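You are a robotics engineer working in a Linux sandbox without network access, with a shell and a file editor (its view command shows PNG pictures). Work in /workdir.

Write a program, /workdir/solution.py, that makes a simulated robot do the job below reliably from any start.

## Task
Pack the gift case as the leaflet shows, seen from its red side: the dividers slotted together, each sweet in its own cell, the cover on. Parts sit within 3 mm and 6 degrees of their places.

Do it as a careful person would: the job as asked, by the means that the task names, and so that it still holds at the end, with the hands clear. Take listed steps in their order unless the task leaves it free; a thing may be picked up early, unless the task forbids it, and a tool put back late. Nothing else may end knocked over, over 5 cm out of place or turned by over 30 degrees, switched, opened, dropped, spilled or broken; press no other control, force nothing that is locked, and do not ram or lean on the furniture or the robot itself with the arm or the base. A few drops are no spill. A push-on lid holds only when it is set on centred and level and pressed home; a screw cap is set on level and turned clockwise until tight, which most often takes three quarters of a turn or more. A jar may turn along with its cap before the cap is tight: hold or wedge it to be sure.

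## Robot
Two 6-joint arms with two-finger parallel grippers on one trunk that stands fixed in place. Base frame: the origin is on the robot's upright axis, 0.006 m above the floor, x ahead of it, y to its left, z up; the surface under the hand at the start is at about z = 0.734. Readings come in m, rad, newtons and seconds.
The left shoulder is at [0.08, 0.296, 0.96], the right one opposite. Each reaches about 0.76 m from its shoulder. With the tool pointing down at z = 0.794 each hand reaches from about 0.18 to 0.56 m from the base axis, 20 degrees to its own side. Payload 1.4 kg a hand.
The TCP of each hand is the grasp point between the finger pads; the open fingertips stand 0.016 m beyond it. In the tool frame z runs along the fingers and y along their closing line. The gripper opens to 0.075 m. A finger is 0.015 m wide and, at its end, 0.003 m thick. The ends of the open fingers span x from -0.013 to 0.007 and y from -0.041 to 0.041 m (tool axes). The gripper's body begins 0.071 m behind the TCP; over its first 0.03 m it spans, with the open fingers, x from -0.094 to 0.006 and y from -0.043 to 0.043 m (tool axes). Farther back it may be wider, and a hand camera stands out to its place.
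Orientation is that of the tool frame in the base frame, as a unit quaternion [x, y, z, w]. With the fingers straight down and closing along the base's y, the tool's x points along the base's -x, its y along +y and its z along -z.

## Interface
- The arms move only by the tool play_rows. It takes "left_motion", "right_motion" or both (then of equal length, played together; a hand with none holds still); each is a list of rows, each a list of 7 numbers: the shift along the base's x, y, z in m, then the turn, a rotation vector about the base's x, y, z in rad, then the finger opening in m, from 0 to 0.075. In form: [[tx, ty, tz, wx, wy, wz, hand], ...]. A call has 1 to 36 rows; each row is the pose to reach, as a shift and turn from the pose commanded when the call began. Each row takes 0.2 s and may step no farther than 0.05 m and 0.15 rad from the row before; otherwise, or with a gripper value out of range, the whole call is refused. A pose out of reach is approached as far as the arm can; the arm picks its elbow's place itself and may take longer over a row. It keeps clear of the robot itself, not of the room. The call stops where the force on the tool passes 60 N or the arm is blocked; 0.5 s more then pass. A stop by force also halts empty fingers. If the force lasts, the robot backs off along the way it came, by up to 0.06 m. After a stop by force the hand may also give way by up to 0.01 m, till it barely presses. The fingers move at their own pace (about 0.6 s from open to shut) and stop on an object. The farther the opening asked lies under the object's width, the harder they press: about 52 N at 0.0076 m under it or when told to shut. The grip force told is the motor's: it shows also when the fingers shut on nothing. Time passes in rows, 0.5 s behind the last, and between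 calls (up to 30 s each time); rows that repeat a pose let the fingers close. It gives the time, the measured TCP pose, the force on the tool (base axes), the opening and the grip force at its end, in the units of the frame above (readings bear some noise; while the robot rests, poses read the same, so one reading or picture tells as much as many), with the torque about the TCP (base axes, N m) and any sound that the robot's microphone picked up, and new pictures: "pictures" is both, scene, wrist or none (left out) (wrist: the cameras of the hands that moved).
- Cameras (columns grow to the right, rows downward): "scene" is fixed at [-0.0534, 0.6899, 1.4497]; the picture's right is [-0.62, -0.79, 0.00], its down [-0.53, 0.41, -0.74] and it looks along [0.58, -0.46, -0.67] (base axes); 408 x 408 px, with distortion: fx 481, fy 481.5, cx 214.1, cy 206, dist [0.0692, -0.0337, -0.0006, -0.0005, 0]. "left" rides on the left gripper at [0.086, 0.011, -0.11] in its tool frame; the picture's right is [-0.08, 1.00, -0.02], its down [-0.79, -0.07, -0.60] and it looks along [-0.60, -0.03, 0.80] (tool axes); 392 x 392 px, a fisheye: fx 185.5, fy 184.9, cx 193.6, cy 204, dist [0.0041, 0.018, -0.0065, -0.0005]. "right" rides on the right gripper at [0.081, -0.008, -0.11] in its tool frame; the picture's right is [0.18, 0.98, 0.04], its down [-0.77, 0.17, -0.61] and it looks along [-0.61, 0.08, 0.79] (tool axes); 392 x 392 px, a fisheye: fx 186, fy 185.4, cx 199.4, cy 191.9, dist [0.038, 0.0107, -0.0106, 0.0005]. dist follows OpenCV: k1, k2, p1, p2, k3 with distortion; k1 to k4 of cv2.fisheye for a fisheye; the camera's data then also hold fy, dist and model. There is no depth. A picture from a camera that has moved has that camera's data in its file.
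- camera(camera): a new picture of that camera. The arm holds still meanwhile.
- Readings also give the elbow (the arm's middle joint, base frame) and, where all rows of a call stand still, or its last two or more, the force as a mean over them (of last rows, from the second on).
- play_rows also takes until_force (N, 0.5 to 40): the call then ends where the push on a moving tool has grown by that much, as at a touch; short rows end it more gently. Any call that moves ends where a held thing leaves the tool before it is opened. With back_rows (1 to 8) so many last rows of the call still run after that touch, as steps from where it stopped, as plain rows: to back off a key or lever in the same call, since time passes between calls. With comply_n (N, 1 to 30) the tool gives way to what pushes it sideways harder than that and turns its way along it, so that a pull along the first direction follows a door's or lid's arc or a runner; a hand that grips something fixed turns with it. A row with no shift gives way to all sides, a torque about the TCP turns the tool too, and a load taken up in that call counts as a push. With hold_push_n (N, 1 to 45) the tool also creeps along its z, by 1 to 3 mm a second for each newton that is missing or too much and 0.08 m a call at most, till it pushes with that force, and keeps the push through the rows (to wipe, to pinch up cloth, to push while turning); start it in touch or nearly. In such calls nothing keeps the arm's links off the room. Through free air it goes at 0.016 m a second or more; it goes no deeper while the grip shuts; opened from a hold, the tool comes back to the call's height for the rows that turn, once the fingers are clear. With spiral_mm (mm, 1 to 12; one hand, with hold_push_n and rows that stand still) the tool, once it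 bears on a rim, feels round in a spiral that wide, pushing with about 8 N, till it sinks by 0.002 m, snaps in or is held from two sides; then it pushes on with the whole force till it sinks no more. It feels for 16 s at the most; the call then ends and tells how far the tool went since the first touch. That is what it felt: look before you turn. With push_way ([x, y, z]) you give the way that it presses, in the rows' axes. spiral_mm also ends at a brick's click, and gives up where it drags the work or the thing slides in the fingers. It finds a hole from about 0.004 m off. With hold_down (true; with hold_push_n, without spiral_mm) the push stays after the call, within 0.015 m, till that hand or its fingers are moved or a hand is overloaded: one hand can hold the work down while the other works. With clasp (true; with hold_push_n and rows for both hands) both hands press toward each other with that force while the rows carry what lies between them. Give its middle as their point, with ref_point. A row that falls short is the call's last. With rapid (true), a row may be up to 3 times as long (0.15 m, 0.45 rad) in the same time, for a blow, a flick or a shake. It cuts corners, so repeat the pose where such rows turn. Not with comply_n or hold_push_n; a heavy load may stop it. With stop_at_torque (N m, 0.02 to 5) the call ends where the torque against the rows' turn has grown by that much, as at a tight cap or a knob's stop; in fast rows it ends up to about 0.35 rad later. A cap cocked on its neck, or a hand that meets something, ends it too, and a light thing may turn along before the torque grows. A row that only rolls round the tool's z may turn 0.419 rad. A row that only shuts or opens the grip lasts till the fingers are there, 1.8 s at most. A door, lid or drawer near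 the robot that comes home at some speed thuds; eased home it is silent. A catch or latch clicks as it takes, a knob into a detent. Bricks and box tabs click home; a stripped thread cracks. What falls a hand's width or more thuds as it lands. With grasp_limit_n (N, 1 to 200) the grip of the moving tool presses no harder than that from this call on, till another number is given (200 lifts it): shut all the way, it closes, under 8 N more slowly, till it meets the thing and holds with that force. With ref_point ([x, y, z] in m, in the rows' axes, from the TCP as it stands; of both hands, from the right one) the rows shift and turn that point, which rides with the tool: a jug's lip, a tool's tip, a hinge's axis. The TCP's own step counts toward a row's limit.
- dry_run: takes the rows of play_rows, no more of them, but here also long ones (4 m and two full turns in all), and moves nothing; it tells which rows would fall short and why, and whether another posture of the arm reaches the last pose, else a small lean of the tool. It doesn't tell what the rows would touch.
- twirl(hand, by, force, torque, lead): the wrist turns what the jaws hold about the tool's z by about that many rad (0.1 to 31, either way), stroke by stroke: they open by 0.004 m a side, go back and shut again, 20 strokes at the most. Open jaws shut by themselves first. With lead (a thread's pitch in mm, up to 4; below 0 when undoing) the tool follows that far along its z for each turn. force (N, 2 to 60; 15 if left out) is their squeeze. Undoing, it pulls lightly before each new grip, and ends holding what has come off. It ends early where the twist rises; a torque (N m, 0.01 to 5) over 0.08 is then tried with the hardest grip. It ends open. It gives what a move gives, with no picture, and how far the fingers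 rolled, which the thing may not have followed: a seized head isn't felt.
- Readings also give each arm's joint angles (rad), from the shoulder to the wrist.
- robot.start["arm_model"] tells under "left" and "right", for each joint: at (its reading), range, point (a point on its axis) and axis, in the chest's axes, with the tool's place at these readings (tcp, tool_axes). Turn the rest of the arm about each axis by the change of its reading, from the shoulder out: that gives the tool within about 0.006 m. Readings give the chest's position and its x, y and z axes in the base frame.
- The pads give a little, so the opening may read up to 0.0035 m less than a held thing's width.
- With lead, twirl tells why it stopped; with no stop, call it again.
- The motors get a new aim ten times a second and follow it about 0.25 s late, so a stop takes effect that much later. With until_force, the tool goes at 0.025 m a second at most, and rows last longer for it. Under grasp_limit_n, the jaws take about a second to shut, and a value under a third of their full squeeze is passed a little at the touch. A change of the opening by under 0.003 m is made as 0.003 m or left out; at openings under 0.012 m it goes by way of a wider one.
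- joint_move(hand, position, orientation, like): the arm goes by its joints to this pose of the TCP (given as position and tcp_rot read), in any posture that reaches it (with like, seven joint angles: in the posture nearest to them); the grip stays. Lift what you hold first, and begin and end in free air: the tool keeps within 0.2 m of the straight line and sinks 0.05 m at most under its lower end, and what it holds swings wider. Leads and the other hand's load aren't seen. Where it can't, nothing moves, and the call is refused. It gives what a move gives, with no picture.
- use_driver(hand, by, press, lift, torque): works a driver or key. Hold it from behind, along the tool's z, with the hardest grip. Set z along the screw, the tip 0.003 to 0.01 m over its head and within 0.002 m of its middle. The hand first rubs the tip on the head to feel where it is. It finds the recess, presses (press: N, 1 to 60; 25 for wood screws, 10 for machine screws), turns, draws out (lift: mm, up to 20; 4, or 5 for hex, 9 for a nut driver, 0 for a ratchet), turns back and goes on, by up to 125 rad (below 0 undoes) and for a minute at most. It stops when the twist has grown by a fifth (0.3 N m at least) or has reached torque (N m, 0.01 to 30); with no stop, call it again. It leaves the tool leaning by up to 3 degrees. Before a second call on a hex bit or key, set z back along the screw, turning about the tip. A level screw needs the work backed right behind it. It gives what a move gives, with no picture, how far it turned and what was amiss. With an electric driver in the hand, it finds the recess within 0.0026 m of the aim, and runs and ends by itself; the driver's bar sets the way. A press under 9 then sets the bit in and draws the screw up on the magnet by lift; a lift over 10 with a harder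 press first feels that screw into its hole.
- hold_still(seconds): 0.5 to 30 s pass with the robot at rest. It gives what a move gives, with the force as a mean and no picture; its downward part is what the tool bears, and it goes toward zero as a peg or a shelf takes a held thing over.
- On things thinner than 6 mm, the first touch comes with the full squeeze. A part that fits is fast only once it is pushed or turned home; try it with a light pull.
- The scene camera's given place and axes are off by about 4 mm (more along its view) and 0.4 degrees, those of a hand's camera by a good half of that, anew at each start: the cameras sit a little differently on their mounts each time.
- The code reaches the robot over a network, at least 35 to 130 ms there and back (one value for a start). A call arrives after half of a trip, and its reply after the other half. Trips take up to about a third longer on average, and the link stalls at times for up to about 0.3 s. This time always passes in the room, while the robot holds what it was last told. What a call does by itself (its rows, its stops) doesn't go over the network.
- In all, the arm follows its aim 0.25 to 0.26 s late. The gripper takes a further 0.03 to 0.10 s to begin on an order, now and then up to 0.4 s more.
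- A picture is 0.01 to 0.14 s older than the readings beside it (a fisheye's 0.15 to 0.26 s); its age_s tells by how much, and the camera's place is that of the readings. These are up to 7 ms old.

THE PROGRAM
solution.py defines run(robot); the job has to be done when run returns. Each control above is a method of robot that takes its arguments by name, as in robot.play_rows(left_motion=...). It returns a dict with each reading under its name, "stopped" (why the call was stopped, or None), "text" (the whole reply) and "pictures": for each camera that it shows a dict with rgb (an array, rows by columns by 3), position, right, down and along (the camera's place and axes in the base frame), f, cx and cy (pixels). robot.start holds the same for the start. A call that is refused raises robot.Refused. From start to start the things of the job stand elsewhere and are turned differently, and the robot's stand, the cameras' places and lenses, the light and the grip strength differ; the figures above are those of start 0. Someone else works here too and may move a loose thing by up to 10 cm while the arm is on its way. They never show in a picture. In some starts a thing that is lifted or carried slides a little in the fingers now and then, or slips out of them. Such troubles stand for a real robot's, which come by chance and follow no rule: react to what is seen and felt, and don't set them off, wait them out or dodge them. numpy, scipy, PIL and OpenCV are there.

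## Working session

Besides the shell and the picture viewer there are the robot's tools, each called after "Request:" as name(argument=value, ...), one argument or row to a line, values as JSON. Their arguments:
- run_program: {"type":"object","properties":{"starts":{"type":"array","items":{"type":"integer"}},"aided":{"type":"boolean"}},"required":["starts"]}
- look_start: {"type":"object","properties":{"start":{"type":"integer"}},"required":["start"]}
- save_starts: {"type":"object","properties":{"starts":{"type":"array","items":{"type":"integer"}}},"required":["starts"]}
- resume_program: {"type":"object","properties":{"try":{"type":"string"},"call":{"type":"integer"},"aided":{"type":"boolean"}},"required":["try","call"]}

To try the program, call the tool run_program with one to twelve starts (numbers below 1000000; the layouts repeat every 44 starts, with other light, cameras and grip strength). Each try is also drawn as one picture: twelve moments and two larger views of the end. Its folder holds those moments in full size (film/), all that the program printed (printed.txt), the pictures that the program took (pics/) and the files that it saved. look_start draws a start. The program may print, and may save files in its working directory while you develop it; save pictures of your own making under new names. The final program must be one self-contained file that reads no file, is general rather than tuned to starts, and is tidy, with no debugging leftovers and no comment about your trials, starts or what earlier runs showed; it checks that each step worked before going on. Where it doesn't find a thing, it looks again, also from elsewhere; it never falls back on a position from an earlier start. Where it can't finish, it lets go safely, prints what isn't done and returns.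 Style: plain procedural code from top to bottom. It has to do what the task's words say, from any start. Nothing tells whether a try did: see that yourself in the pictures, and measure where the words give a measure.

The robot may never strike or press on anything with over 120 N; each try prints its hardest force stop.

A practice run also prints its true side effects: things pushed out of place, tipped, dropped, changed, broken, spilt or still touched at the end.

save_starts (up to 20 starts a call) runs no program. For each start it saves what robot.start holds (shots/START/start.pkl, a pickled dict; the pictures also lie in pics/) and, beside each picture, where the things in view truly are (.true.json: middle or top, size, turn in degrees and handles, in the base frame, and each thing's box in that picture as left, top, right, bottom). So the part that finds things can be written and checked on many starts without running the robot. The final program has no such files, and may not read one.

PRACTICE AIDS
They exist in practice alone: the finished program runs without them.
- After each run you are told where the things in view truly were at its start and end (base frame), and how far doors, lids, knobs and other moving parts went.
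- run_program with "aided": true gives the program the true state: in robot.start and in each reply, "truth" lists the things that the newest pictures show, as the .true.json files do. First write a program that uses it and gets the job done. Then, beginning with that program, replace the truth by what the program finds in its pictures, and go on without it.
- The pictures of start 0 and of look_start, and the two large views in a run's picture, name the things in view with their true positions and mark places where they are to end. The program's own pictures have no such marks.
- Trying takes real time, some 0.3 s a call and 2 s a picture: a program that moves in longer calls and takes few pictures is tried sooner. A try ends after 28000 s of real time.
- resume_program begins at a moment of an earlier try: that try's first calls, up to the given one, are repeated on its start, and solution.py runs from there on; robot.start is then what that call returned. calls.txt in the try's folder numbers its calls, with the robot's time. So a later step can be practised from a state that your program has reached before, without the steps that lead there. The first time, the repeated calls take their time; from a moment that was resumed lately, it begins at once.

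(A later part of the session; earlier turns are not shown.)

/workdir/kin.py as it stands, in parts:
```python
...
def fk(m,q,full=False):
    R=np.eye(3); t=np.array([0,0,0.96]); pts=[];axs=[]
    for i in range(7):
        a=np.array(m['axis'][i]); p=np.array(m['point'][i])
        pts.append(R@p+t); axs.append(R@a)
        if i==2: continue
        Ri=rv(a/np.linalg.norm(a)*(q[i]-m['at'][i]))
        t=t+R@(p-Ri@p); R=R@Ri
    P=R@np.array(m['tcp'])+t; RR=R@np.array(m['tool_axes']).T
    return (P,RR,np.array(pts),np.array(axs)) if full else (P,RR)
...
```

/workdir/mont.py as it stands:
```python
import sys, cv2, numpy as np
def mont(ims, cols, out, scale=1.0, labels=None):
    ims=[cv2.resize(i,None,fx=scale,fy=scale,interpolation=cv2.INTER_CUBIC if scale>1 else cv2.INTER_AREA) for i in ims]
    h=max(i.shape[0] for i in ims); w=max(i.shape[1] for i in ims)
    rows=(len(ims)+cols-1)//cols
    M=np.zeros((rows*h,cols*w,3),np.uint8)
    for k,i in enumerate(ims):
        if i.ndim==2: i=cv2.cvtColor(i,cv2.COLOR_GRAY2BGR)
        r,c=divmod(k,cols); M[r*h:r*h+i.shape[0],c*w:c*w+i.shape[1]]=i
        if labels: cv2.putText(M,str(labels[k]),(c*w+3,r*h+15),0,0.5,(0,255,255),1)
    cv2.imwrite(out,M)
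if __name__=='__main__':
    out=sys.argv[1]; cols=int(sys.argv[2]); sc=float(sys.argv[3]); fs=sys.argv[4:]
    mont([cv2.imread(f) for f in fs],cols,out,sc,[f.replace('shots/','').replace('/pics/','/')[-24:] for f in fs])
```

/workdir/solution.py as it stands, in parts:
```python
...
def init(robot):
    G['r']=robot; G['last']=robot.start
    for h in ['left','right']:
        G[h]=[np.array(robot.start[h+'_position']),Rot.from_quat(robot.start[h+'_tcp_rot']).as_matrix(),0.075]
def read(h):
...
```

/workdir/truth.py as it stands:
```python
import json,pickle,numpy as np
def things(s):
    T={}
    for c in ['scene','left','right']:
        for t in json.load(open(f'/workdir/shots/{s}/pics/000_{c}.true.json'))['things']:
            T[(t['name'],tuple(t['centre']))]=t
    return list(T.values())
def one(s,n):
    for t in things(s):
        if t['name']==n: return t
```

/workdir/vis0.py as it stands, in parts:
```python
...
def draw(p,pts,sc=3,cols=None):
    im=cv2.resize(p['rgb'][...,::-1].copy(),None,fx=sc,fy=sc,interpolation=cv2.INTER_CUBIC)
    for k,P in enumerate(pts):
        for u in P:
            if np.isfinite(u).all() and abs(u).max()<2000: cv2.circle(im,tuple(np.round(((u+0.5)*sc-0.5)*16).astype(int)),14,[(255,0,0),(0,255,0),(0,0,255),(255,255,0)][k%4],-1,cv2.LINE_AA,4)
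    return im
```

View /workdir/v/a.png

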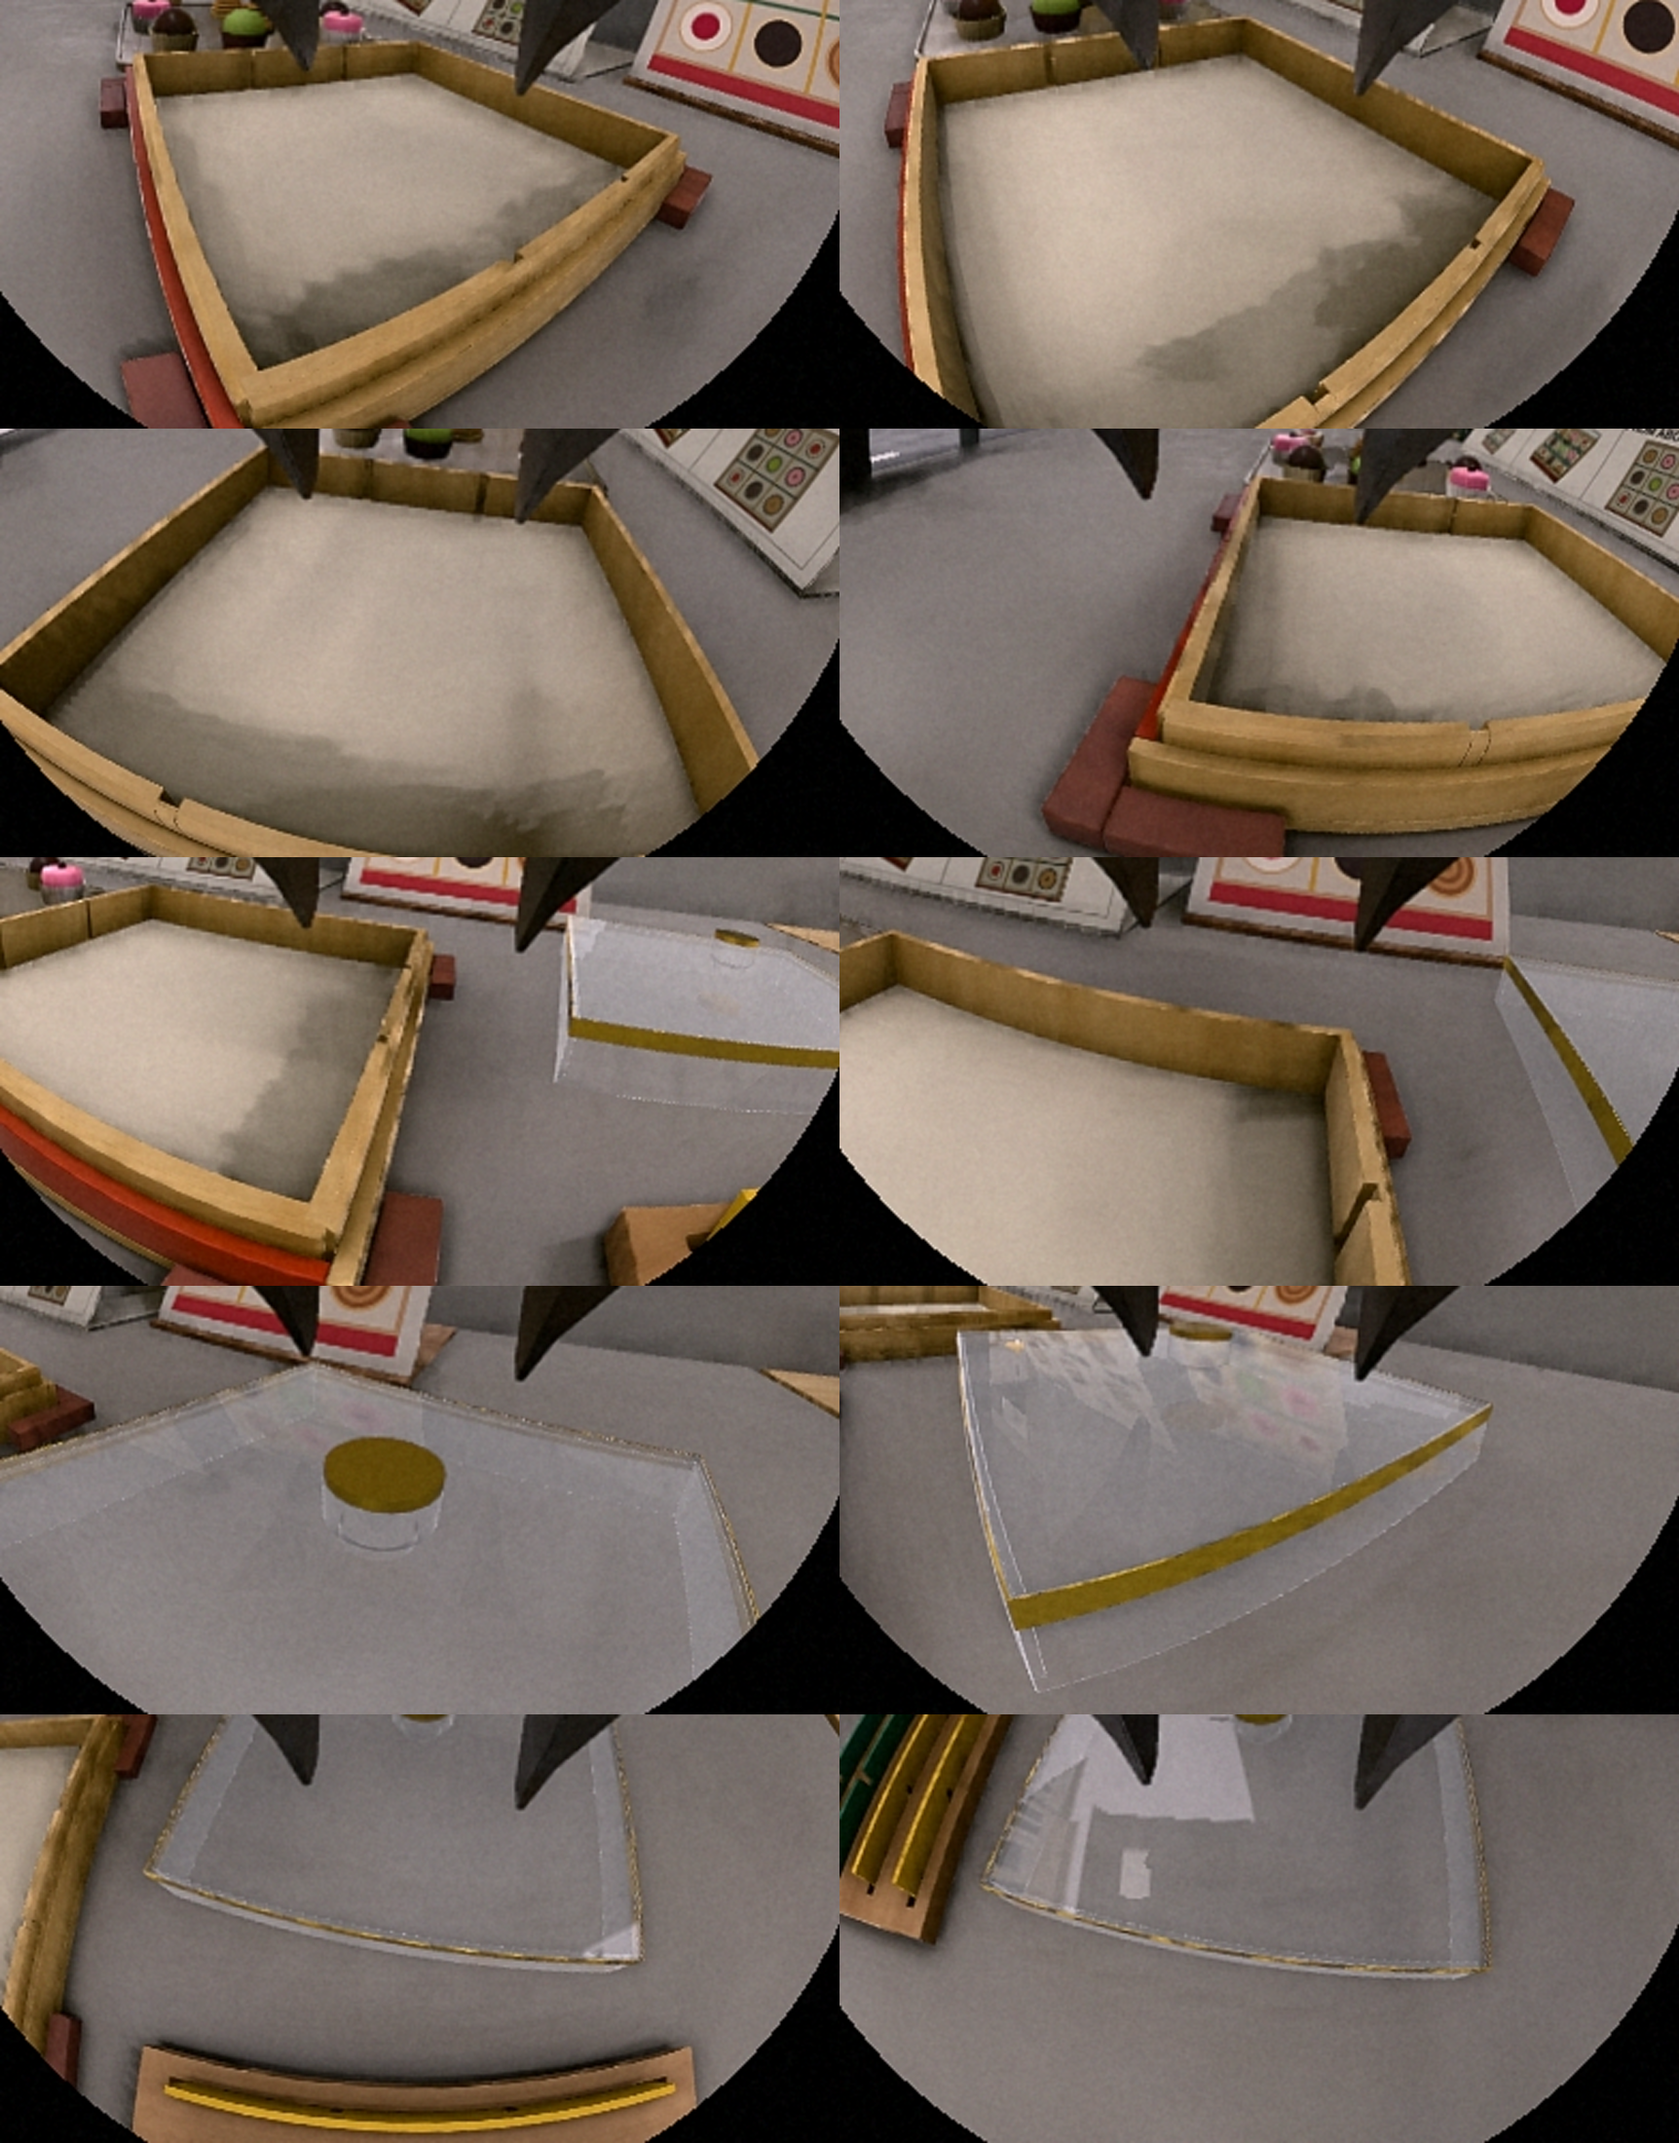

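View /workdir/v/b.png

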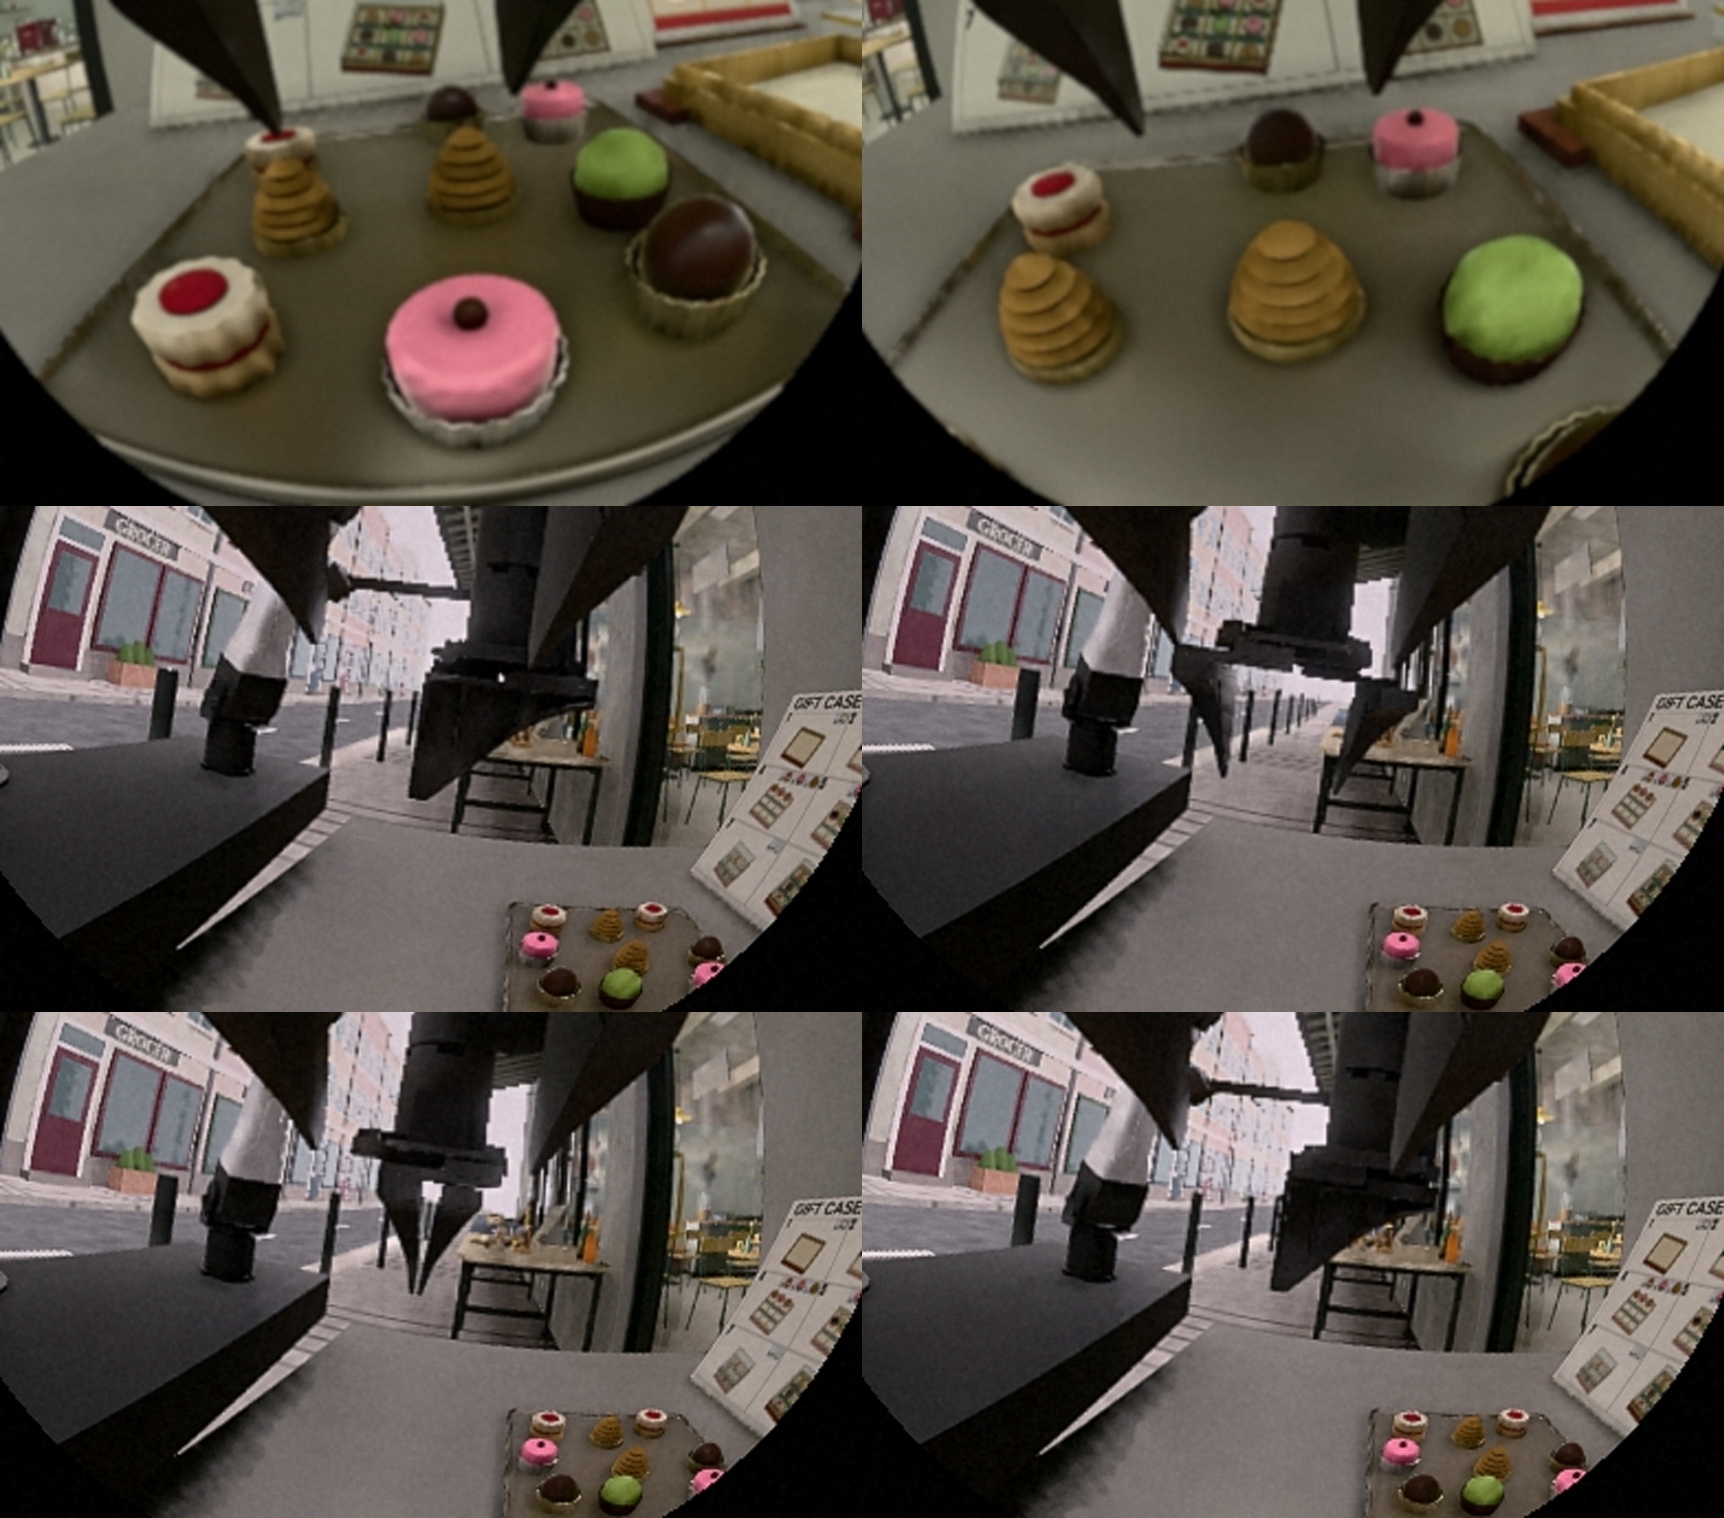

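```bash
cd /workdir && mkdir -p src && cat > src/10_geometry.py <<'E'
# ---------------------------------------------------------------- rigid motions

MM = 0.001
DEG = np.pi / 180


def turn(v):
    return Rotation.from_rotvec(v).as_matrix()


def turn_vector(R):
    return Rotation.from_matrix(R).as_rotvec()


def pose(R=np.eye(3), p=(0, 0, 0)):
    R, p = np.asarray(R), np.asarray(p)
    T = np.zeros(np.broadcast_shapes(R.shape[:-2], p.shape[:-1]) + (4, 4))
    T[..., :3, :3], T[..., :3, 3], T[..., 3, 3] = R, p, 1
    return T


def shift(x=0.0, y=0.0, z=0.0):
    return pose(p=np.stack(np.broadcast_arrays(x, y, z), -1))


def spin(axis, angle):
    """The turn about the x, y or z axis; angle may be an array."""
    i, j = {"x": (1, 2), "y": (2, 0), "z": (0, 1)}[axis]
    T = np.tile(np.eye(4), np.shape(angle) + (1, 1))
    T[..., i, i] = T[..., j, j] = np.cos(angle)
    T[..., j, i] = np.sin(angle)
    T[..., i, j] = -np.sin(angle)
    return T


def inverse(T):
    R = np.swapaxes(T[..., :3, :3], -1, -2)
    return pose(R, -(R @ T[..., :3, 3:])[..., 0])


def carry(T, X):
    return np.asarray(X) @ T[:3, :3].T + T[:3, 3]


def from_six(x):
    return pose(turn(x[3:6]), x[:3])


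def to_six(T):
    return np.r_[T[:3, 3], turn_vector(T[:3, :3])]


def unit(v):
    return v / (np.linalg.norm(v, axis=-1, keepdims=True) + 1e-12)


def heading(T):
    return np.arctan2(T[1, 0], T[0, 0])


def wrap(angle, period=2 * np.pi):
    return (angle + period / 2) % period - period / 2


def pointing(yaw, pitch=0.0, lean=0.0):
    """The tool pointing down, its camera facing yaw, its fingers swung ahead by pitch and to the left by lean."""
    return spin("z", yaw) @ spin("x", lean) @ spin("y", np.pi - np.asarray(pitch))


# ---------------------------------------------------------------- cameras

def project(picture, X):
    k = picture["dist"]
    x, y, z = X[..., 0], X[..., 1], X[..., 2]
    if picture["model"] == "fisheye":
        r = np.hypot(x, y) + 1e-12
        t = np.arctan2(r, z)
        t2 = np.minimum(t * t, 2.2)
        s = t * (1 + t2 * (k[0] + t2 * (k[1] + t2 * (k[2] + t2 * k[3])))) / r
        a, b = x * s, y * s
    else:
        x, y = x / np.maximum(z, MM), y / np.maximum(z, MM)
        r2 = np.minimum(x * x + y * y, 1)
        s = 1 + r2 * (k[0] + r2 * (k[1] + r2 * k[4]))
        a = x * s + 2 * k[2] * x * y + k[3] * (r2 + 2 * x * x)
        b = y * s + k[2] * (r2 + 2 * y * y) + 2 * k[3] * x * y
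    return np.stack([picture["f"] * a + picture["cx"], picture["fy"] * b + picture["cy"]], -1)


def rays(picture, uv):
    """Unit directions, in the camera's axes, of the pixels of a hand's fisheye."""
    uv, k = np.asarray(uv, float), picture["dist"]
    a = (uv[..., 0] - picture["cx"]) / picture["f"]
    b = (uv[..., 1] - picture["cy"]) / picture["fy"]
    t = d = np.hypot(a, b) + 1e-12
    for _ in range(10):
        t2 = np.minimum(t * t, 2.2)
        t = d / (1 + t2 * (k[0] + t2 * (k[1] + t2 * (k[2] + t2 * k[3]))))
    return np.stack([a / d * np.sin(t), b / d * np.sin(t), np.cos(t)], -1)


def camera_pose(picture):
    U, _, V = np.linalg.svd(np.c_[picture["right"], picture["down"], picture["along"]])
    return pose(U @ V, picture["position"])


def sample(image, uv, method=cv2.INTER_LINEAR):
    if uv.size == 0:
        return np.zeros(uv.shape[:-1] + image.shape[2:], image.dtype)
    grid = np.clip(uv, -9, 9999).reshape(len(uv), -1, 2).astype(np.float32)
    layers = image.reshape(image.shape[:2] + (-1,))
    values = [cv2.remap(layers[..., k], grid, None, method) for k in range(layers.shape[2])]
    return np.stack(values, -1).reshape(uv.shape[:-1] + image.shape[2:])


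# ---------------------------------------------------------------- arm kinematics

def arm_links(start, hand):
    """Link lengths and joint limits, taken from the arm model."""
    model = start["arm_model"][hand]
    point, axis = np.array(model["point"]), np.array(model["axis"])
    tool = np.array(model["tool_axes"])
    wrist = point[5] + axis[5] * ((point[4] - point[5]) @ axis[5])
    upper, fore = point[3] - point[1], point[4] - point[3]
    limits = np.delete(np.array(model["range"]), 2, 0)
    return {
        "side": 1 if hand == "right" else -1,
        "root": np.r_[point[0, :2], start["chest position"][2] + point[1, 2]],
        "offset": np.linalg.norm((point[1] - point[0])[:2]),
        "upper": np.linalg.norm(upper),
        "fore": np.linalg.norm(fore),
        "crank": model["at"][3] - np.arccos(unit(upper) @ unit(fore)),
        "wrist": np.linalg.norm(wrist - point[4]),
        "tcp": tool @ (np.array(model["tcp"]) - wrist) * [1, 0, 1],
        "low": limits[:, 0],
        "high": limits[:, 1],
    }


def tool_at(links, q):
    """Tool pose for joint angles (arrays of them too)."""
    q1, q2, q3, q4, q5, q6 = np.moveaxis(q, -1, 0)
    side = links["side"]
    angles = np.stack([q2, q2 + q3 - links["crank"], q2 + q3 + q4], -1)
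    lengths = [links["upper"], links["fore"], links["wrist"]]
    return (shift(*links["root"]) @ spin("z", side * q1)
            @ shift(links["offset"] + np.sin(angles) @ lengths, 0, np.cos(angles) @ lengths)
            @ spin("y", angles[..., 2]) @ spin("x", side * (q5 - np.pi / 2)) @ spin("z", side * q6)
            @ shift(*links["tcp"]))


def joints_for(links, T):
    """Joint angles for tool poses, and the room (in m; 0.2 m to a radian) that is left to the nearest limit."""
    side = links["side"]
    wrist = T[..., :3, 3] - T[..., :3, :3] @ links["tcp"] - links["root"]
    azimuth = np.arctan2(wrist[..., 1], wrist[..., 0])
    R = spin("z", -azimuth) @ T
    pitch = np.arctan2(R[..., 0, 2], R[..., 2, 2]) % (2 * np.pi)
    q5 = np.pi / 2 - side * np.arcsin(np.clip(R[..., 1, 2], -1, 1))
    q6 = side * np.arctan2(R[..., 1, 0], R[..., 1, 1])
    out = np.hypot(wrist[..., 0], wrist[..., 1]) - links["offset"] - links["wrist"] * np.sin(pitch)
    up = wrist[..., 2] - links["wrist"] * np.cos(pitch)
    a, b, span = links["upper"], links["fore"], np.hypot(out, up)
    bend = np.arccos(np.clip((span ** 2 - a * a - b * b) / (2 * a * b), -1, 1))
    q2 = np.arctan2(out, up) - np.arctan2(b * np.sin(bend), a + b * np.cos(bend))
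    q3 = bend + links["crank"]
    q = np.stack([side * azimuth, q2, q3, pitch - q2 - q3, q5, q6], -1)
    room = 0.2 * np.minimum(q - links["low"], links["high"] - q).min(-1)
    return q, np.minimum(room, a + b - span)


E
cat > src/00_head.py <<'E'
import cv2
import numpy as np
from scipy.optimize import least_squares
from scipy.spatial import ConvexHull
from scipy.spatial.transform import Rotation

E
cat > xbase.py <<'E'
import pickle
np.set_printoptions(precision=4,suppress=True,linewidth=200)
G={};LOG=[]
def rd(r,h): return pose(Rotation.from_quat(r[h+'_tcp_rot']).as_matrix(),r[h+'_position'])
def init(robot):
    G['r']=robot; G['last']=robot.start
    for h in ['left','right']:
        G[h]=[rd(robot.start,h),0.075]; G[h+'L']=arm_links(robot.start,h)
def truth(n,r=None):
    return [t for t in (r or G['r'].start)['truth'] if t['name']==n]
def move(h,T=None,w=None,step=0.03,hold=0,joint=False,**kw):
    T0,w0=G[h]; T=T0 if T is None else T; w=w0 if w is None else w; L=G[h+'L']
    d=T[:3,3]-T0[:3,3]; a=turn_vector(T[:3,:3]@T0[:3,:3].T)
    n=int(min(36-hold,max(1,np.ceil(np.linalg.norm(d)/step),np.ceil(np.linalg.norm(a)/0.12))))
    u=np.arange(1,n+1)[:,None]/n
    P=pose(turn(u*a)@T0[:3,:3],T0[:3,3]+u*d)
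    if joint or joints_for(L,P)[1].min()<0.001:
        q0,q1=joints_for(L,T0)[0],joints_for(L,T)[0]
        n=int(min(36-hold,np.ceil(np.linalg.norm(q1-q0)/0.075)))+0; n=max(n,1); u=np.arange(1,n+1)[:,None]/n
        P=tool_at(L,q0+u*(q1-q0))
    rows=[[*map(float,p[:3,3]-T0[:3,3]),*map(float,turn_vector(p[:3,:3]@T0[:3,:3].T)),w] for p in P]
    rows+=[rows[-1]]*hold
    r=G['r'].play_rows(**{h+'_motion':rows},**kw)
    G['last']=r; G[h]=[T,w]
    if r['stopped']: print('stopped',r['stopped'])
    return r
def pic(c,tag=''):
    r=G['r'].camera(camera=c)
    LOG.append((tag,c,r,{k:v for k,v in G['last'].items() if k!='pictures'},G[c][0] if c!='scene' else None))
    return r
def save():
    pickle.dump((G['r'].start,LOG),open('log.pkl','wb'))
E
cat > x.py <<'E'
def run(robot):
    init(robot)
    rng=np.random.default_rng(1)
    park={'left':shift(0.25,0.45,0.98)@pointing(0.5),'right':shift(0.25,-0.45,0.98)@pointing(-0.5)}
    move('left',park['left'],joint=True)
    move('right',shift(0.42,0,0.95)@pointing(0,0.1),joint=True)
    c=truth('gift case')+truth('gift case',pic('right'))
    c=np.array(c[0]['centre']) if c else np.array([0.52,0.02,0.75])
    print(c)
    for h in ['right','left']:
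        L=G[h+'L']; n=0
        while n<24:
            yaw=rng.uniform(-1.9,1.9); pitch=rng.uniform(-0.5,0.7); lean=rng.uniform(-0.3,0.3)
            T=shift(*(c+[rng.uniform(-0.22,0.08),rng.uniform(-0.2,0.2),rng.uniform(0.07,0.16)]))@pointing(yaw,pitch,lean)
            q,room=joints_for(L,T)
            if room<0.01 or np.linalg.norm(q-joints_for(L,G[h][0])[0])>2.2: continue
            cam=T@shift(0.083,0,-0.11)@spin('y',-0.64)
            v=unit(carry(inverse(cam),c))
            if v[0]<0.15 or v[2]<0.8 or np.linalg.norm(cam[:3,3]-c)>0.28 or unit(cam[:3,3]-c)[2]<0.6: continue
            q0=joints_for(L,G[h][0])[0]
            if tool_at(L,q0+np.linspace(0,1,20)[:,None]*(q-q0))[:,2,3].min()<c[2]+0.065: continue
            move(h,T,joint=True,hold=1); pic(h); n+=1
        move(h,shift(0,0,0.04)@G[h][0] if joints_for(L,shift(0,0,0.04)@G[h][0])[1]>0.002 else None)
        move(h,park[h],joint=True)
    pic('scene')
    save()
E
cat src/00_head.py src/10_geometry.py xbase.py x.py > solution.py
cat src/00_head.py src/10_geometry.py > lib.py
python3 - <<'E'
from lib import *
import pickle
np.set_printoptions(precision=4,suppress=True,linewidth=200)
S,LOG=pickle.load(open('runs/005_start24/log.pkl','rb'))
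for h in ['left','right']:
    L=arm_links(S,h); print(L)
    for i in [3,7,-1]:
        r=LOG[i][3]; T=pose(Rotation.from_quat(r[h+'_tcp_rot']).as_matrix(),r[h+'_position'])
        q,room=joints_for(L,T); print(q-np.delete(r[h+'_joint angles'],2),room,abs(tool_at(L,q)-T).max())
E
```

```text
{'side': -1, 'root': array([0.06, 0.3 , 0.96]), 'offset': np.float64(0.019996999774966242), 'upper': np.float64(0.26402085144927473), 'fore': np.float64(0.2522687852271858), 'crank': np.float64(0.23993080125498611), 'wrist': np.float64(0.0740306119084791), 'tcp': array([ 0.044 , -0.    ,  0.1663]), 'low': array([-2.5831, -1.5359,  0.0349, -1.5359,  0.0349, -2.0595]), 'high': array([3.0194, 2.0595, 3.0543, 1.5359, 3.1067, 2.0595])}
[-0.0007  0.0013 -0.0004  0.0001 -0.0012 -0.0007] 0.028561271148978086 5.48172618408671e-16
[ 0.0011  0.0009 -0.0001  0.0001 -0.0012 -0.0009] 0.02855731746916157 2.220446049250313e-16
[ 0.0005 -0.0155  0.0316 -0.0161  0.0006 -0.0012] 0.0005898629697741464 2.220446049250313e-16
{'side': 1, 'root': array([ 0.06, -0.3 ,  0.96]), 'offset': np.float64(0.019991998399359667), 'upper': np.float64(0.26396137975090217), 'fore': np.float64(0.25233331131659964), 'crank': np.float64(0.2401340344321301), 'wrist': np.float64(0.07394739409498408), 'tcp': array([ 0.044 , -0.    ,  0.1663]), 'low': array([-2.5831, -1.5359,  0.0349, -1.5359,  0.0349, -2.0595]), 'high': array([3.0194, 2.0595, 3.0543, 1.5359, 3.1067, 2.0595])}
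[ 0.001  -0.0001 -0.0005  0.0002 -0.0004  0.    ] 0.08010839868795228 1.5265566588595902e-16
[ 0.0002 -0.0008  0.0005  0.0009  0.0011 -0.0004] 0.03176845662232158 2.654126918244515e-16
[ 0.0012 -0.0003  0.0012 -0.0012 -0.0002  0.0012] 0.05922606454277882 4.440892098500626e-16
```

Request:
run_program(
  starts=[0,7,14,27,20,23],
  aided=true,
)

```text
start 0: the program ran to its end; ended at 214 s after 104 calls; force stops 0; side effects: none; picture: runs/007_start0/film.png
truly, at the start (base frame, m): green divider middle [0.441, -0.13, 0.749], turned -83.0 degrees; gold divider middle [0.499, -0.123, 0.749], turned -83.0 degrees; green divider middle [0.47, -0.126, 0.749], turned -83.0 degrees; gold divider middle [0.528, -0.119, 0.749], turned -83.0 degrees; beehive sweet middle [0.296, 0.398, 0.752], turned 42.0 degrees; punch cake middle [0.481, 0.285, 0.751], turned 52.0 degrees; jam biscuit middle [0.392, 0.391, 0.749], turned -2.0 degrees; rum ball middle [0.312, 0.263, 0.752], turned 33.0 degrees; marzipan dome middle [0.342, 0.325, 0.752], turned 34.0 degrees; punch cake middle [0.37, 0.273, 0.751], turned -133.0 degrees; jam biscuit middle [0.454, 0.346, 0.749], turned 59.0 degrees; rum ball middle [0.458, 0.414, 0.752], turned 134.0 degrees; beehive sweet middle [0.402, 0.335, 0.752], turned 142.0 degrees; clear cover middle [0.68, -0.239, 0.756], turned 86.0 degrees; sweets tray middle [0.389, 0.344, 0.738], turned -82.0 degrees; divider rack middle [0.484, -0.125, 0.74], turned -83.0 degrees
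truly, at the end (base frame, m): green divider middle [0.441, -0.13, 0.749], turned -83.0 degrees; gold divider middle [0.499, -0.123, 0.749], turned -83.0 degrees; green divider middle [0.47, -0.126, 0.749], turned -83.0 degrees; gold divider middle [0.528, -0.119, 0.749], turned -83.0 degrees; beehive sweet middle [0.296, 0.398, 0.752], turned 42.0 degrees; punch cake middle [0.481, 0.285, 0.751], turned 52.0 degrees; jam biscuit middle [0.392, 0.391, 0.749], turned -2.0 degrees; rum ball middle [0.312, 0.263, 0.752], turned 33.0 degrees; marzipan dome middle [0.342, 0.325, 0.752], turned 34.0 degrees; punch cake middle [0.37, 0.273, 0.751], turned -133.0 degrees; rum ball middle [0.458, 0.414, 0.752], turned 134.0 degrees; beehive sweet middle [0.402, 0.335, 0.752], turned 142.0 degrees; clear cover middle [0.68, -0.239, 0.756], turned 86.0 degrees; sweets tray middle [0.389, 0.344, 0.738], turned -82.0 degrees
[0.545 0.088 0.747]

start 7: the program ran to its end; ended at 205 s after 104 calls; force stops 0; side effects: none; picture: runs/007_start7/film.png
truly, at the start (base frame, m): green divider middle [0.435, -0.165, 0.751], turned -73.0 degrees; gold divider middle [0.496, -0.147, 0.751], turned -73.0 degrees; green divider middle [0.466, -0.156, 0.751], turned -73.0 degrees; gold divider middle [0.527, -0.138, 0.751], turned -73.0 degrees; beehive sweet middle [0.589, 0.484, 0.754], turned 118.0 degrees; punch cake middle [0.565, 0.294, 0.753], turned 136.0 degrees; jam biscuit middle [0.485, 0.36, 0.75], turned -79.0 degrees; rum ball middle [0.608, 0.339, 0.754], turned -33.0 degrees; marzipan dome middle [0.52, 0.496, 0.753], turned -108.0 degrees; punch cake middle [0.47, 0.452, 0.753], turned 14.0 degrees; jam biscuit middle [0.44, 0.408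, 0.75], turned 146.0 degrees; rum ball middle [0.637, 0.391, 0.754], turned -64.0 degrees; beehive sweet middle [0.542, 0.386, 0.754], turned 44.0 degrees; clear cover middle [0.75, -0.217, 0.759], turned -78.0 degrees; divider rack middle [0.481, -0.152, 0.741], turned -73.0 degrees; gift case middle [0.583, 0.099, 0.749], turned -87.0 degrees
truly, at the end (base frame, m): green divider middle [0.435, -0.165, 0.751], turned -73.0 degrees; gold divider middle [0.496, -0.147, 0.751], turned -73.0 degrees; green divider middle [0.466, -0.156, 0.751], turned -73.0 degrees; gold divider middle [0.527, -0.138, 0.751], turned -73.0 degrees; beehive sweet middle [0.589, 0.484, 0.754], turned 118.0 degrees; punch cake middle [0.565, 0.294, 0.753], turned 136.0 degrees; jam biscuit middle [0.485, 0.36, 0.75], turned -79.0 degrees; rum ball middle [0.608, 0.339, 0.754], turned -33.0 degrees; marzipan dome middle [0.52, 0.496, 0.753], turned -108.0 degrees; punch cake middle [0.47, 0.452, 0.753], turned 14.0 degrees; jam biscuit middle [0.44, 0.408, 0.75], turned 146.0 degrees; rum ball middle [0.637, 0.391, 0.754], turned -64.0 degrees; beehive sweet middle [0.542, 0.386, 0.754], turned 44.0 degrees; clear cover middle [0.75, -0.217, 0.759], turned -78.0 degrees; sweets tray middle [0.542, 0.402, 0.738], turned -129.0 degrees
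[0.583 0.099 0.749]

start 14: the program ran to its end; ended at 213 s after 104 calls; force stops 0; side effects: none; picture: runs/007_start14/film.png
truly, at the start (base frame, m): green divider middle [0.373, -0.288, 0.755], turned -64.0 degrees; gold divider middle [0.424, -0.263, 0.755], turned -64.0 degrees; green divider middle [0.398, -0.276, 0.755], turned -64.0 degrees; gold divider middle [0.45, -0.251, 0.755], turned -64.0 degrees; beehive sweet middle [0.385, 0.176, 0.758], turned 53.0 degrees; punch cake middle [0.486, 0.116, 0.757], turned 41.0 degrees; jam biscuit middle [0.379, 0.251, 0.755], turned -178.0 degrees; rum ball middle [0.525, 0.174, 0.758], turned -179.0 degrees; marzipan dome middle [0.428, 0.108, 0.757], turned -107.0 degrees; punch cake middle [0.492, 0.276, 0.757], turned 96.0 degrees; jam biscuit middle [0.357, 0.136, 0.755], turned -66.0 degrees; rum ball middle [0.442, 0.24, 0.758], turned -67.0 degrees; beehive sweet middle [0.425, 0.198, 0.758], turned -52.0 degrees; clear cover middle [0.625, -0.249, 0.762], turned -106.0 degrees; divider rack middle [0.411, -0.269, 0.745], turned -64.0 degrees; gift case middle [0.512, -0.038, 0.753], turned -88.0 degrees
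truly, at the end (base frame, m): green divider middle [0.373, -0.288, 0.755], turned -64.0 degrees; gold divider middle [0.424, -0.263, 0.755], turned -64.0 degrees; green divider middle [0.398, -0.276, 0.755], turned -64.0 degrees; gold divider middle [0.45, -0.251, 0.755], turned -64.0 degrees; beehive sweet middle [0.385, 0.176, 0.758], turned 53.0 degrees; punch cake middle [0.486, 0.116, 0.757], turned 41.0 degrees; jam biscuit middle [0.379, 0.251, 0.755], turned -178.0 degrees; rum ball middle [0.525, 0.174, 0.758], turned -179.0 degrees; marzipan dome middle [0.428, 0.108, 0.757], turned -107.0 degrees; punch cake middle [0.492, 0.276, 0.757], turned 96.0 degrees; jam biscuit middle [0.357, 0.136, 0.755], turned -66.0 degrees; rum ball middle [0.442, 0.24, 0.758], turned -67.0 degrees; beehive sweet middle [0.425, 0.198, 0.758], turned -52.0 degrees; clear cover middle [0.625, -0.249, 0.762], turned -106.0 degrees; divider rack middle [0.411, -0.269, 0.745], turned -64.0 degrees; sweets tray middle [0.435, 0.185, 0.744], turned -90.0 degrees
[ 0.512 -0.038  0.753]

start 27: the program ran to its end; ended at 237 s after 104 calls; force stops 0; side effects: none; picture: runs/007_start27/film.png
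truly, at the start (base frame, m): green divider middle [0.358, -0.172, 0.75], turned -83.0 degrees; gold divider middle [0.415, -0.165, 0.75], turned -83.0 degrees; green divider middle [0.386, -0.168, 0.75], turned -83.0 degrees; gold divider middle [0.443, -0.161, 0.75], turned -83.0 degrees; beehive sweet middle [0.509, 0.457, 0.753], turned 16.0 degrees; punch cake middle [0.545, 0.297, 0.751], turned -2.0 degrees; jam biscuit middle [0.582, 0.396, 0.75], turned 27.0 degrees; rum ball middle [0.565, 0.44, 0.752], turned -105.0 degrees; marzipan dome middle [0.591, 0.343, 0.752], turned 7.0 degrees; punch cake middle [0.476, 0.355, 0.751], turned -133.0 degrees; jam biscuit middle [0.486, 0.291, 0.75], turned -108.0 degrees; rum ball middle [0.442, 0.444, 0.752], turned 25.0 degrees; beehive sweet middle [0.523, 0.397, 0.753], turned 20.0 degrees; clear cover middle [0.57, -0.22, 0.757], turned -84.0 degrees; divider rack middle [0.401, -0.167, 0.74], turned -83.0 degrees; gift case middle [0.522, 0.076, 0.748], turned -92.0 degrees
truly, at the end (base frame, m): green divider middle [0.358, -0.172, 0.75], turned -83.0 degrees; gold divider middle [0.415, -0.165, 0.75], turned -83.0 degrees; green divider middle [0.386, -0.168, 0.75], turned -83.0 degrees; gold divider middle [0.443, -0.161, 0.75], turned -83.0 degrees; beehive sweet middle [0.509, 0.457, 0.753], turned 16.0 degrees; punch cake middle [0.545, 0.297, 0.751], turned -2.0 degrees; jam biscuit middle [0.582, 0.396, 0.75], turned 27.0 degrees; rum ball middle [0.565, 0.44, 0.752], turned -105.0 degrees; marzipan dome middle [0.591, 0.343, 0.752], turned 7.0 degrees; punch cake middle [0.476, 0.355, 0.751], turned -133.0 degrees; jam biscuit middle [0.486, 0.291, 0.75], turned -108.0 degrees; rum ball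 middle [0.442, 0.444, 0.752], turned 25.0 degrees; beehive sweet middle [0.523, 0.397, 0.753], turned 20.0 degrees; clear cover middle [0.57, -0.22, 0.757], turned -84.0 degrees; sweets tray middle [0.526, 0.376, 0.739], turned -78.0 degrees; divider rack middle [0.401, -0.167, 0.74], turned -83.0 degrees
[0.522 0.076 0.748]

start 20: the program ran to its end; ended at 209 s after 104 calls; force stops 0; side effects: none; picture: runs/007_start20/film.png
truly, at the start (base frame, m): green divider middle [0.353, -0.297, 0.745], turned -89.0 degrees; gold divider middle [0.409, -0.296, 0.745], turned -89.0 degrees; green divider middle [0.381, -0.296, 0.745], turned -89.0 degrees; gold divider middle [0.437, -0.295, 0.745], turned -89.0 degrees; beehive sweet middle [0.554, 0.279, 0.749], turned -80.0 degrees; punch cake middle [0.497, 0.173, 0.747], turned 172.0 degrees; jam biscuit middle [0.402, 0.307, 0.745], turned -15.0 degrees; rum ball middle [0.546, 0.204, 0.748], turned 143.0 degrees; marzipan dome middle [0.456, 0.315, 0.748], turned 38.0 degrees; punch cake middle [0.452, 0.236, 0.747], turned -47.0 degrees; jam biscuit middle [0.395, 0.198, 0.745], turned 105.0 degrees; rum ball middle [0.391, 0.246, 0.748], turned -149.0 degrees; beehive sweet middle [0.45, 0.165, 0.749], turned -13.0 degrees; clear cover middle [0.553, -0.323, 0.752], turned -92.0 degrees; gift case middle [0.466, -0.061, 0.743], turned -90.0 degrees; divider rack middle [0.395, -0.296, 0.736], turned -89.0 degrees
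truly, at the end (base frame, m): green divider middle [0.353, -0.297, 0.745], turned -89.0 degrees; gold divider middle [0.409, -0.296, 0.745], turned -89.0 degrees; green divider middle [0.381, -0.296, 0.745], turned -89.0 degrees; gold divider middle [0.437, -0.295, 0.745], turned -89.0 degrees; beehive sweet middle [0.554, 0.279, 0.749], turned -80.0 degrees; punch cake middle [0.497, 0.173, 0.747], turned 172.0 degrees; jam biscuit middle [0.402, 0.307, 0.745], turned -15.0 degrees; rum ball middle [0.546, 0.204, 0.748], turned 143.0 degrees; marzipan dome middle [0.456, 0.315, 0.748], turned 38.0 degrees; punch cake middle [0.452, 0.236, 0.747], turned -47.0 degrees; jam biscuit middle [0.395, 0.198, 0.745], turned 105.0 degrees; rum ball middle [0.391, 0.246, 0.748], turned -149.0 degrees; beehive sweet middle [0.45, 0.165, 0.749], turned -13.0 degrees; clear cover middle [0.553, -0.323, 0.752], turned -92.0 degrees; divider rack middle [0.395, -0.296, 0.736], turned -89.0 degrees; sweets tray middle [0.467, 0.241, 0.735], turned -99.0 degrees
[ 0.466 -0.061  0.743]

start 23: the program ran to its end; ended at 205 s after 104 calls; force stops 0; side effects: none; picture: runs/007_start23/film.png
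truly, at the start (base frame, m): green divider middle [0.349, -0.279, 0.754], turned -102.0 degrees; gold divider middle [0.405, -0.291, 0.754], turned -102.0 degrees; green divider middle [0.377, -0.285, 0.754], turned -102.0 degrees; gold divider middle [0.434, -0.297, 0.754], turned -102.0 degrees; beehive sweet middle [0.426, 0.185, 0.757], turned 141.0 degrees; punch cake middle [0.562, 0.189, 0.756], turned 30.0 degrees; jam biscuit middle [0.492, 0.192, 0.754], turned 51.0 degrees; rum ball middle [0.572, 0.127, 0.757], turned 51.0 degrees; marzipan dome middle [0.493, 0.135, 0.756], turned 163.0 degrees; punch cake middle [0.493, 0.237, 0.756], turned -73.0 degrees; jam biscuit middle [0.563, 0.239, 0.754], turned -99.0 degrees; rum ball middle [0.429, 0.122, 0.757], turned -87.0 degrees; beehive sweet middle [0.427, 0.239, 0.757], turned -10.0 degrees; clear cover middle [0.644, -0.335, 0.761], turned -78.0 degrees; divider rack middle [0.391, -0.288, 0.744], turned -102.0 degrees; sweets tray middle [0.505, 0.187, 0.743], turned -93.0 degrees
truly, at the end (base frame, m): green divider middle [0.349, -0.279, 0.754], turned -102.0 degrees; gold divider middle [0.405, -0.291, 0.754], turned -102.0 degrees; green divider middle [0.377, -0.285, 0.754], turned -102.0 degrees; gold divider middle [0.434, -0.297, 0.754], turned -102.0 degrees; beehive sweet middle [0.426, 0.185, 0.757], turned 141.0 degrees; punch cake middle [0.562, 0.189, 0.756], turned 30.0 degrees; jam biscuit middle [0.492, 0.192, 0.754], turned 51.0 degrees; rum ball middle [0.572, 0.127, 0.757], turned 51.0 degrees; marzipan dome middle [0.493, 0.135, 0.756], turned 163.0 degrees; punch cake middle [0.493, 0.237, 0.756], turned -73.0 degrees; jam biscuit middle [0.563, 0.239, 0.754], turned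 -99.0 degrees; rum ball middle [0.429, 0.122, 0.757], turned -87.0 degrees; beehive sweet middle [0.427, 0.239, 0.757], turned -10.0 degrees; clear cover middle [0.644, -0.335, 0.761], turned -78.0 degrees; sweets tray middle [0.505, 0.187, 0.743], turned -93.0 degrees
[ 0.566 -0.071  0.751]
```

```bash
cd /workdir
python3 - <<'E'
from lib import *
import pickle
from mont import mont
from vis0 import draw
def rd(r,h): return pose(Rotation.from_quat(r[h+'_tcp_rot']).as_matrix(),r[h+'_position'])
ims=[]
for run in ['007_start0','007_start14']:
  S,LOG=pickle.load(open(f'runs/{run}/log.pkl','rb'))
  for h in ['right']:
    P=[l for l in LOG if l[1]==h]
    p=dict(P[0][2]['pictures'][h]); M=inverse(rd(P[0][3],h))@camera_pose(p)
    print(np.array([to_six(inverse(M)@inverse(rd(l[3],h))@camera_pose(l[2]['pictures'][h])) for l in P]).std(0), M[:3,3])
    p['rgb']=np.clip(np.mean([l[2]['pictures'][h]['rgb'] for l in P],0)*2.2,0,255).astype(np.uint8)
    pts=[]
    for s in (1,-1):
        pts+=[[x,s*(37.5+y),z] for x,y,z in [(6,0,16),(6,3,16),(-6,0,16),(-6,3,16),(-57,3,-37),(-94,3,-48),(6,3,-60),(6,28,-55)]]
    im=draw(p,[project(p,carry(inverse(M),np.array(pts)*MM))],5,); ims.append(im[700:1700,250:1650])
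mont(ims,1,'v/a.png')
E
```

```text
[0.    0.    0.    0.001 0.001 0.001] [ 0.081 -0.009 -0.11 ]
[0.    0.    0.    0.001 0.001 0.001] [ 0.08  -0.008 -0.11 ]
```

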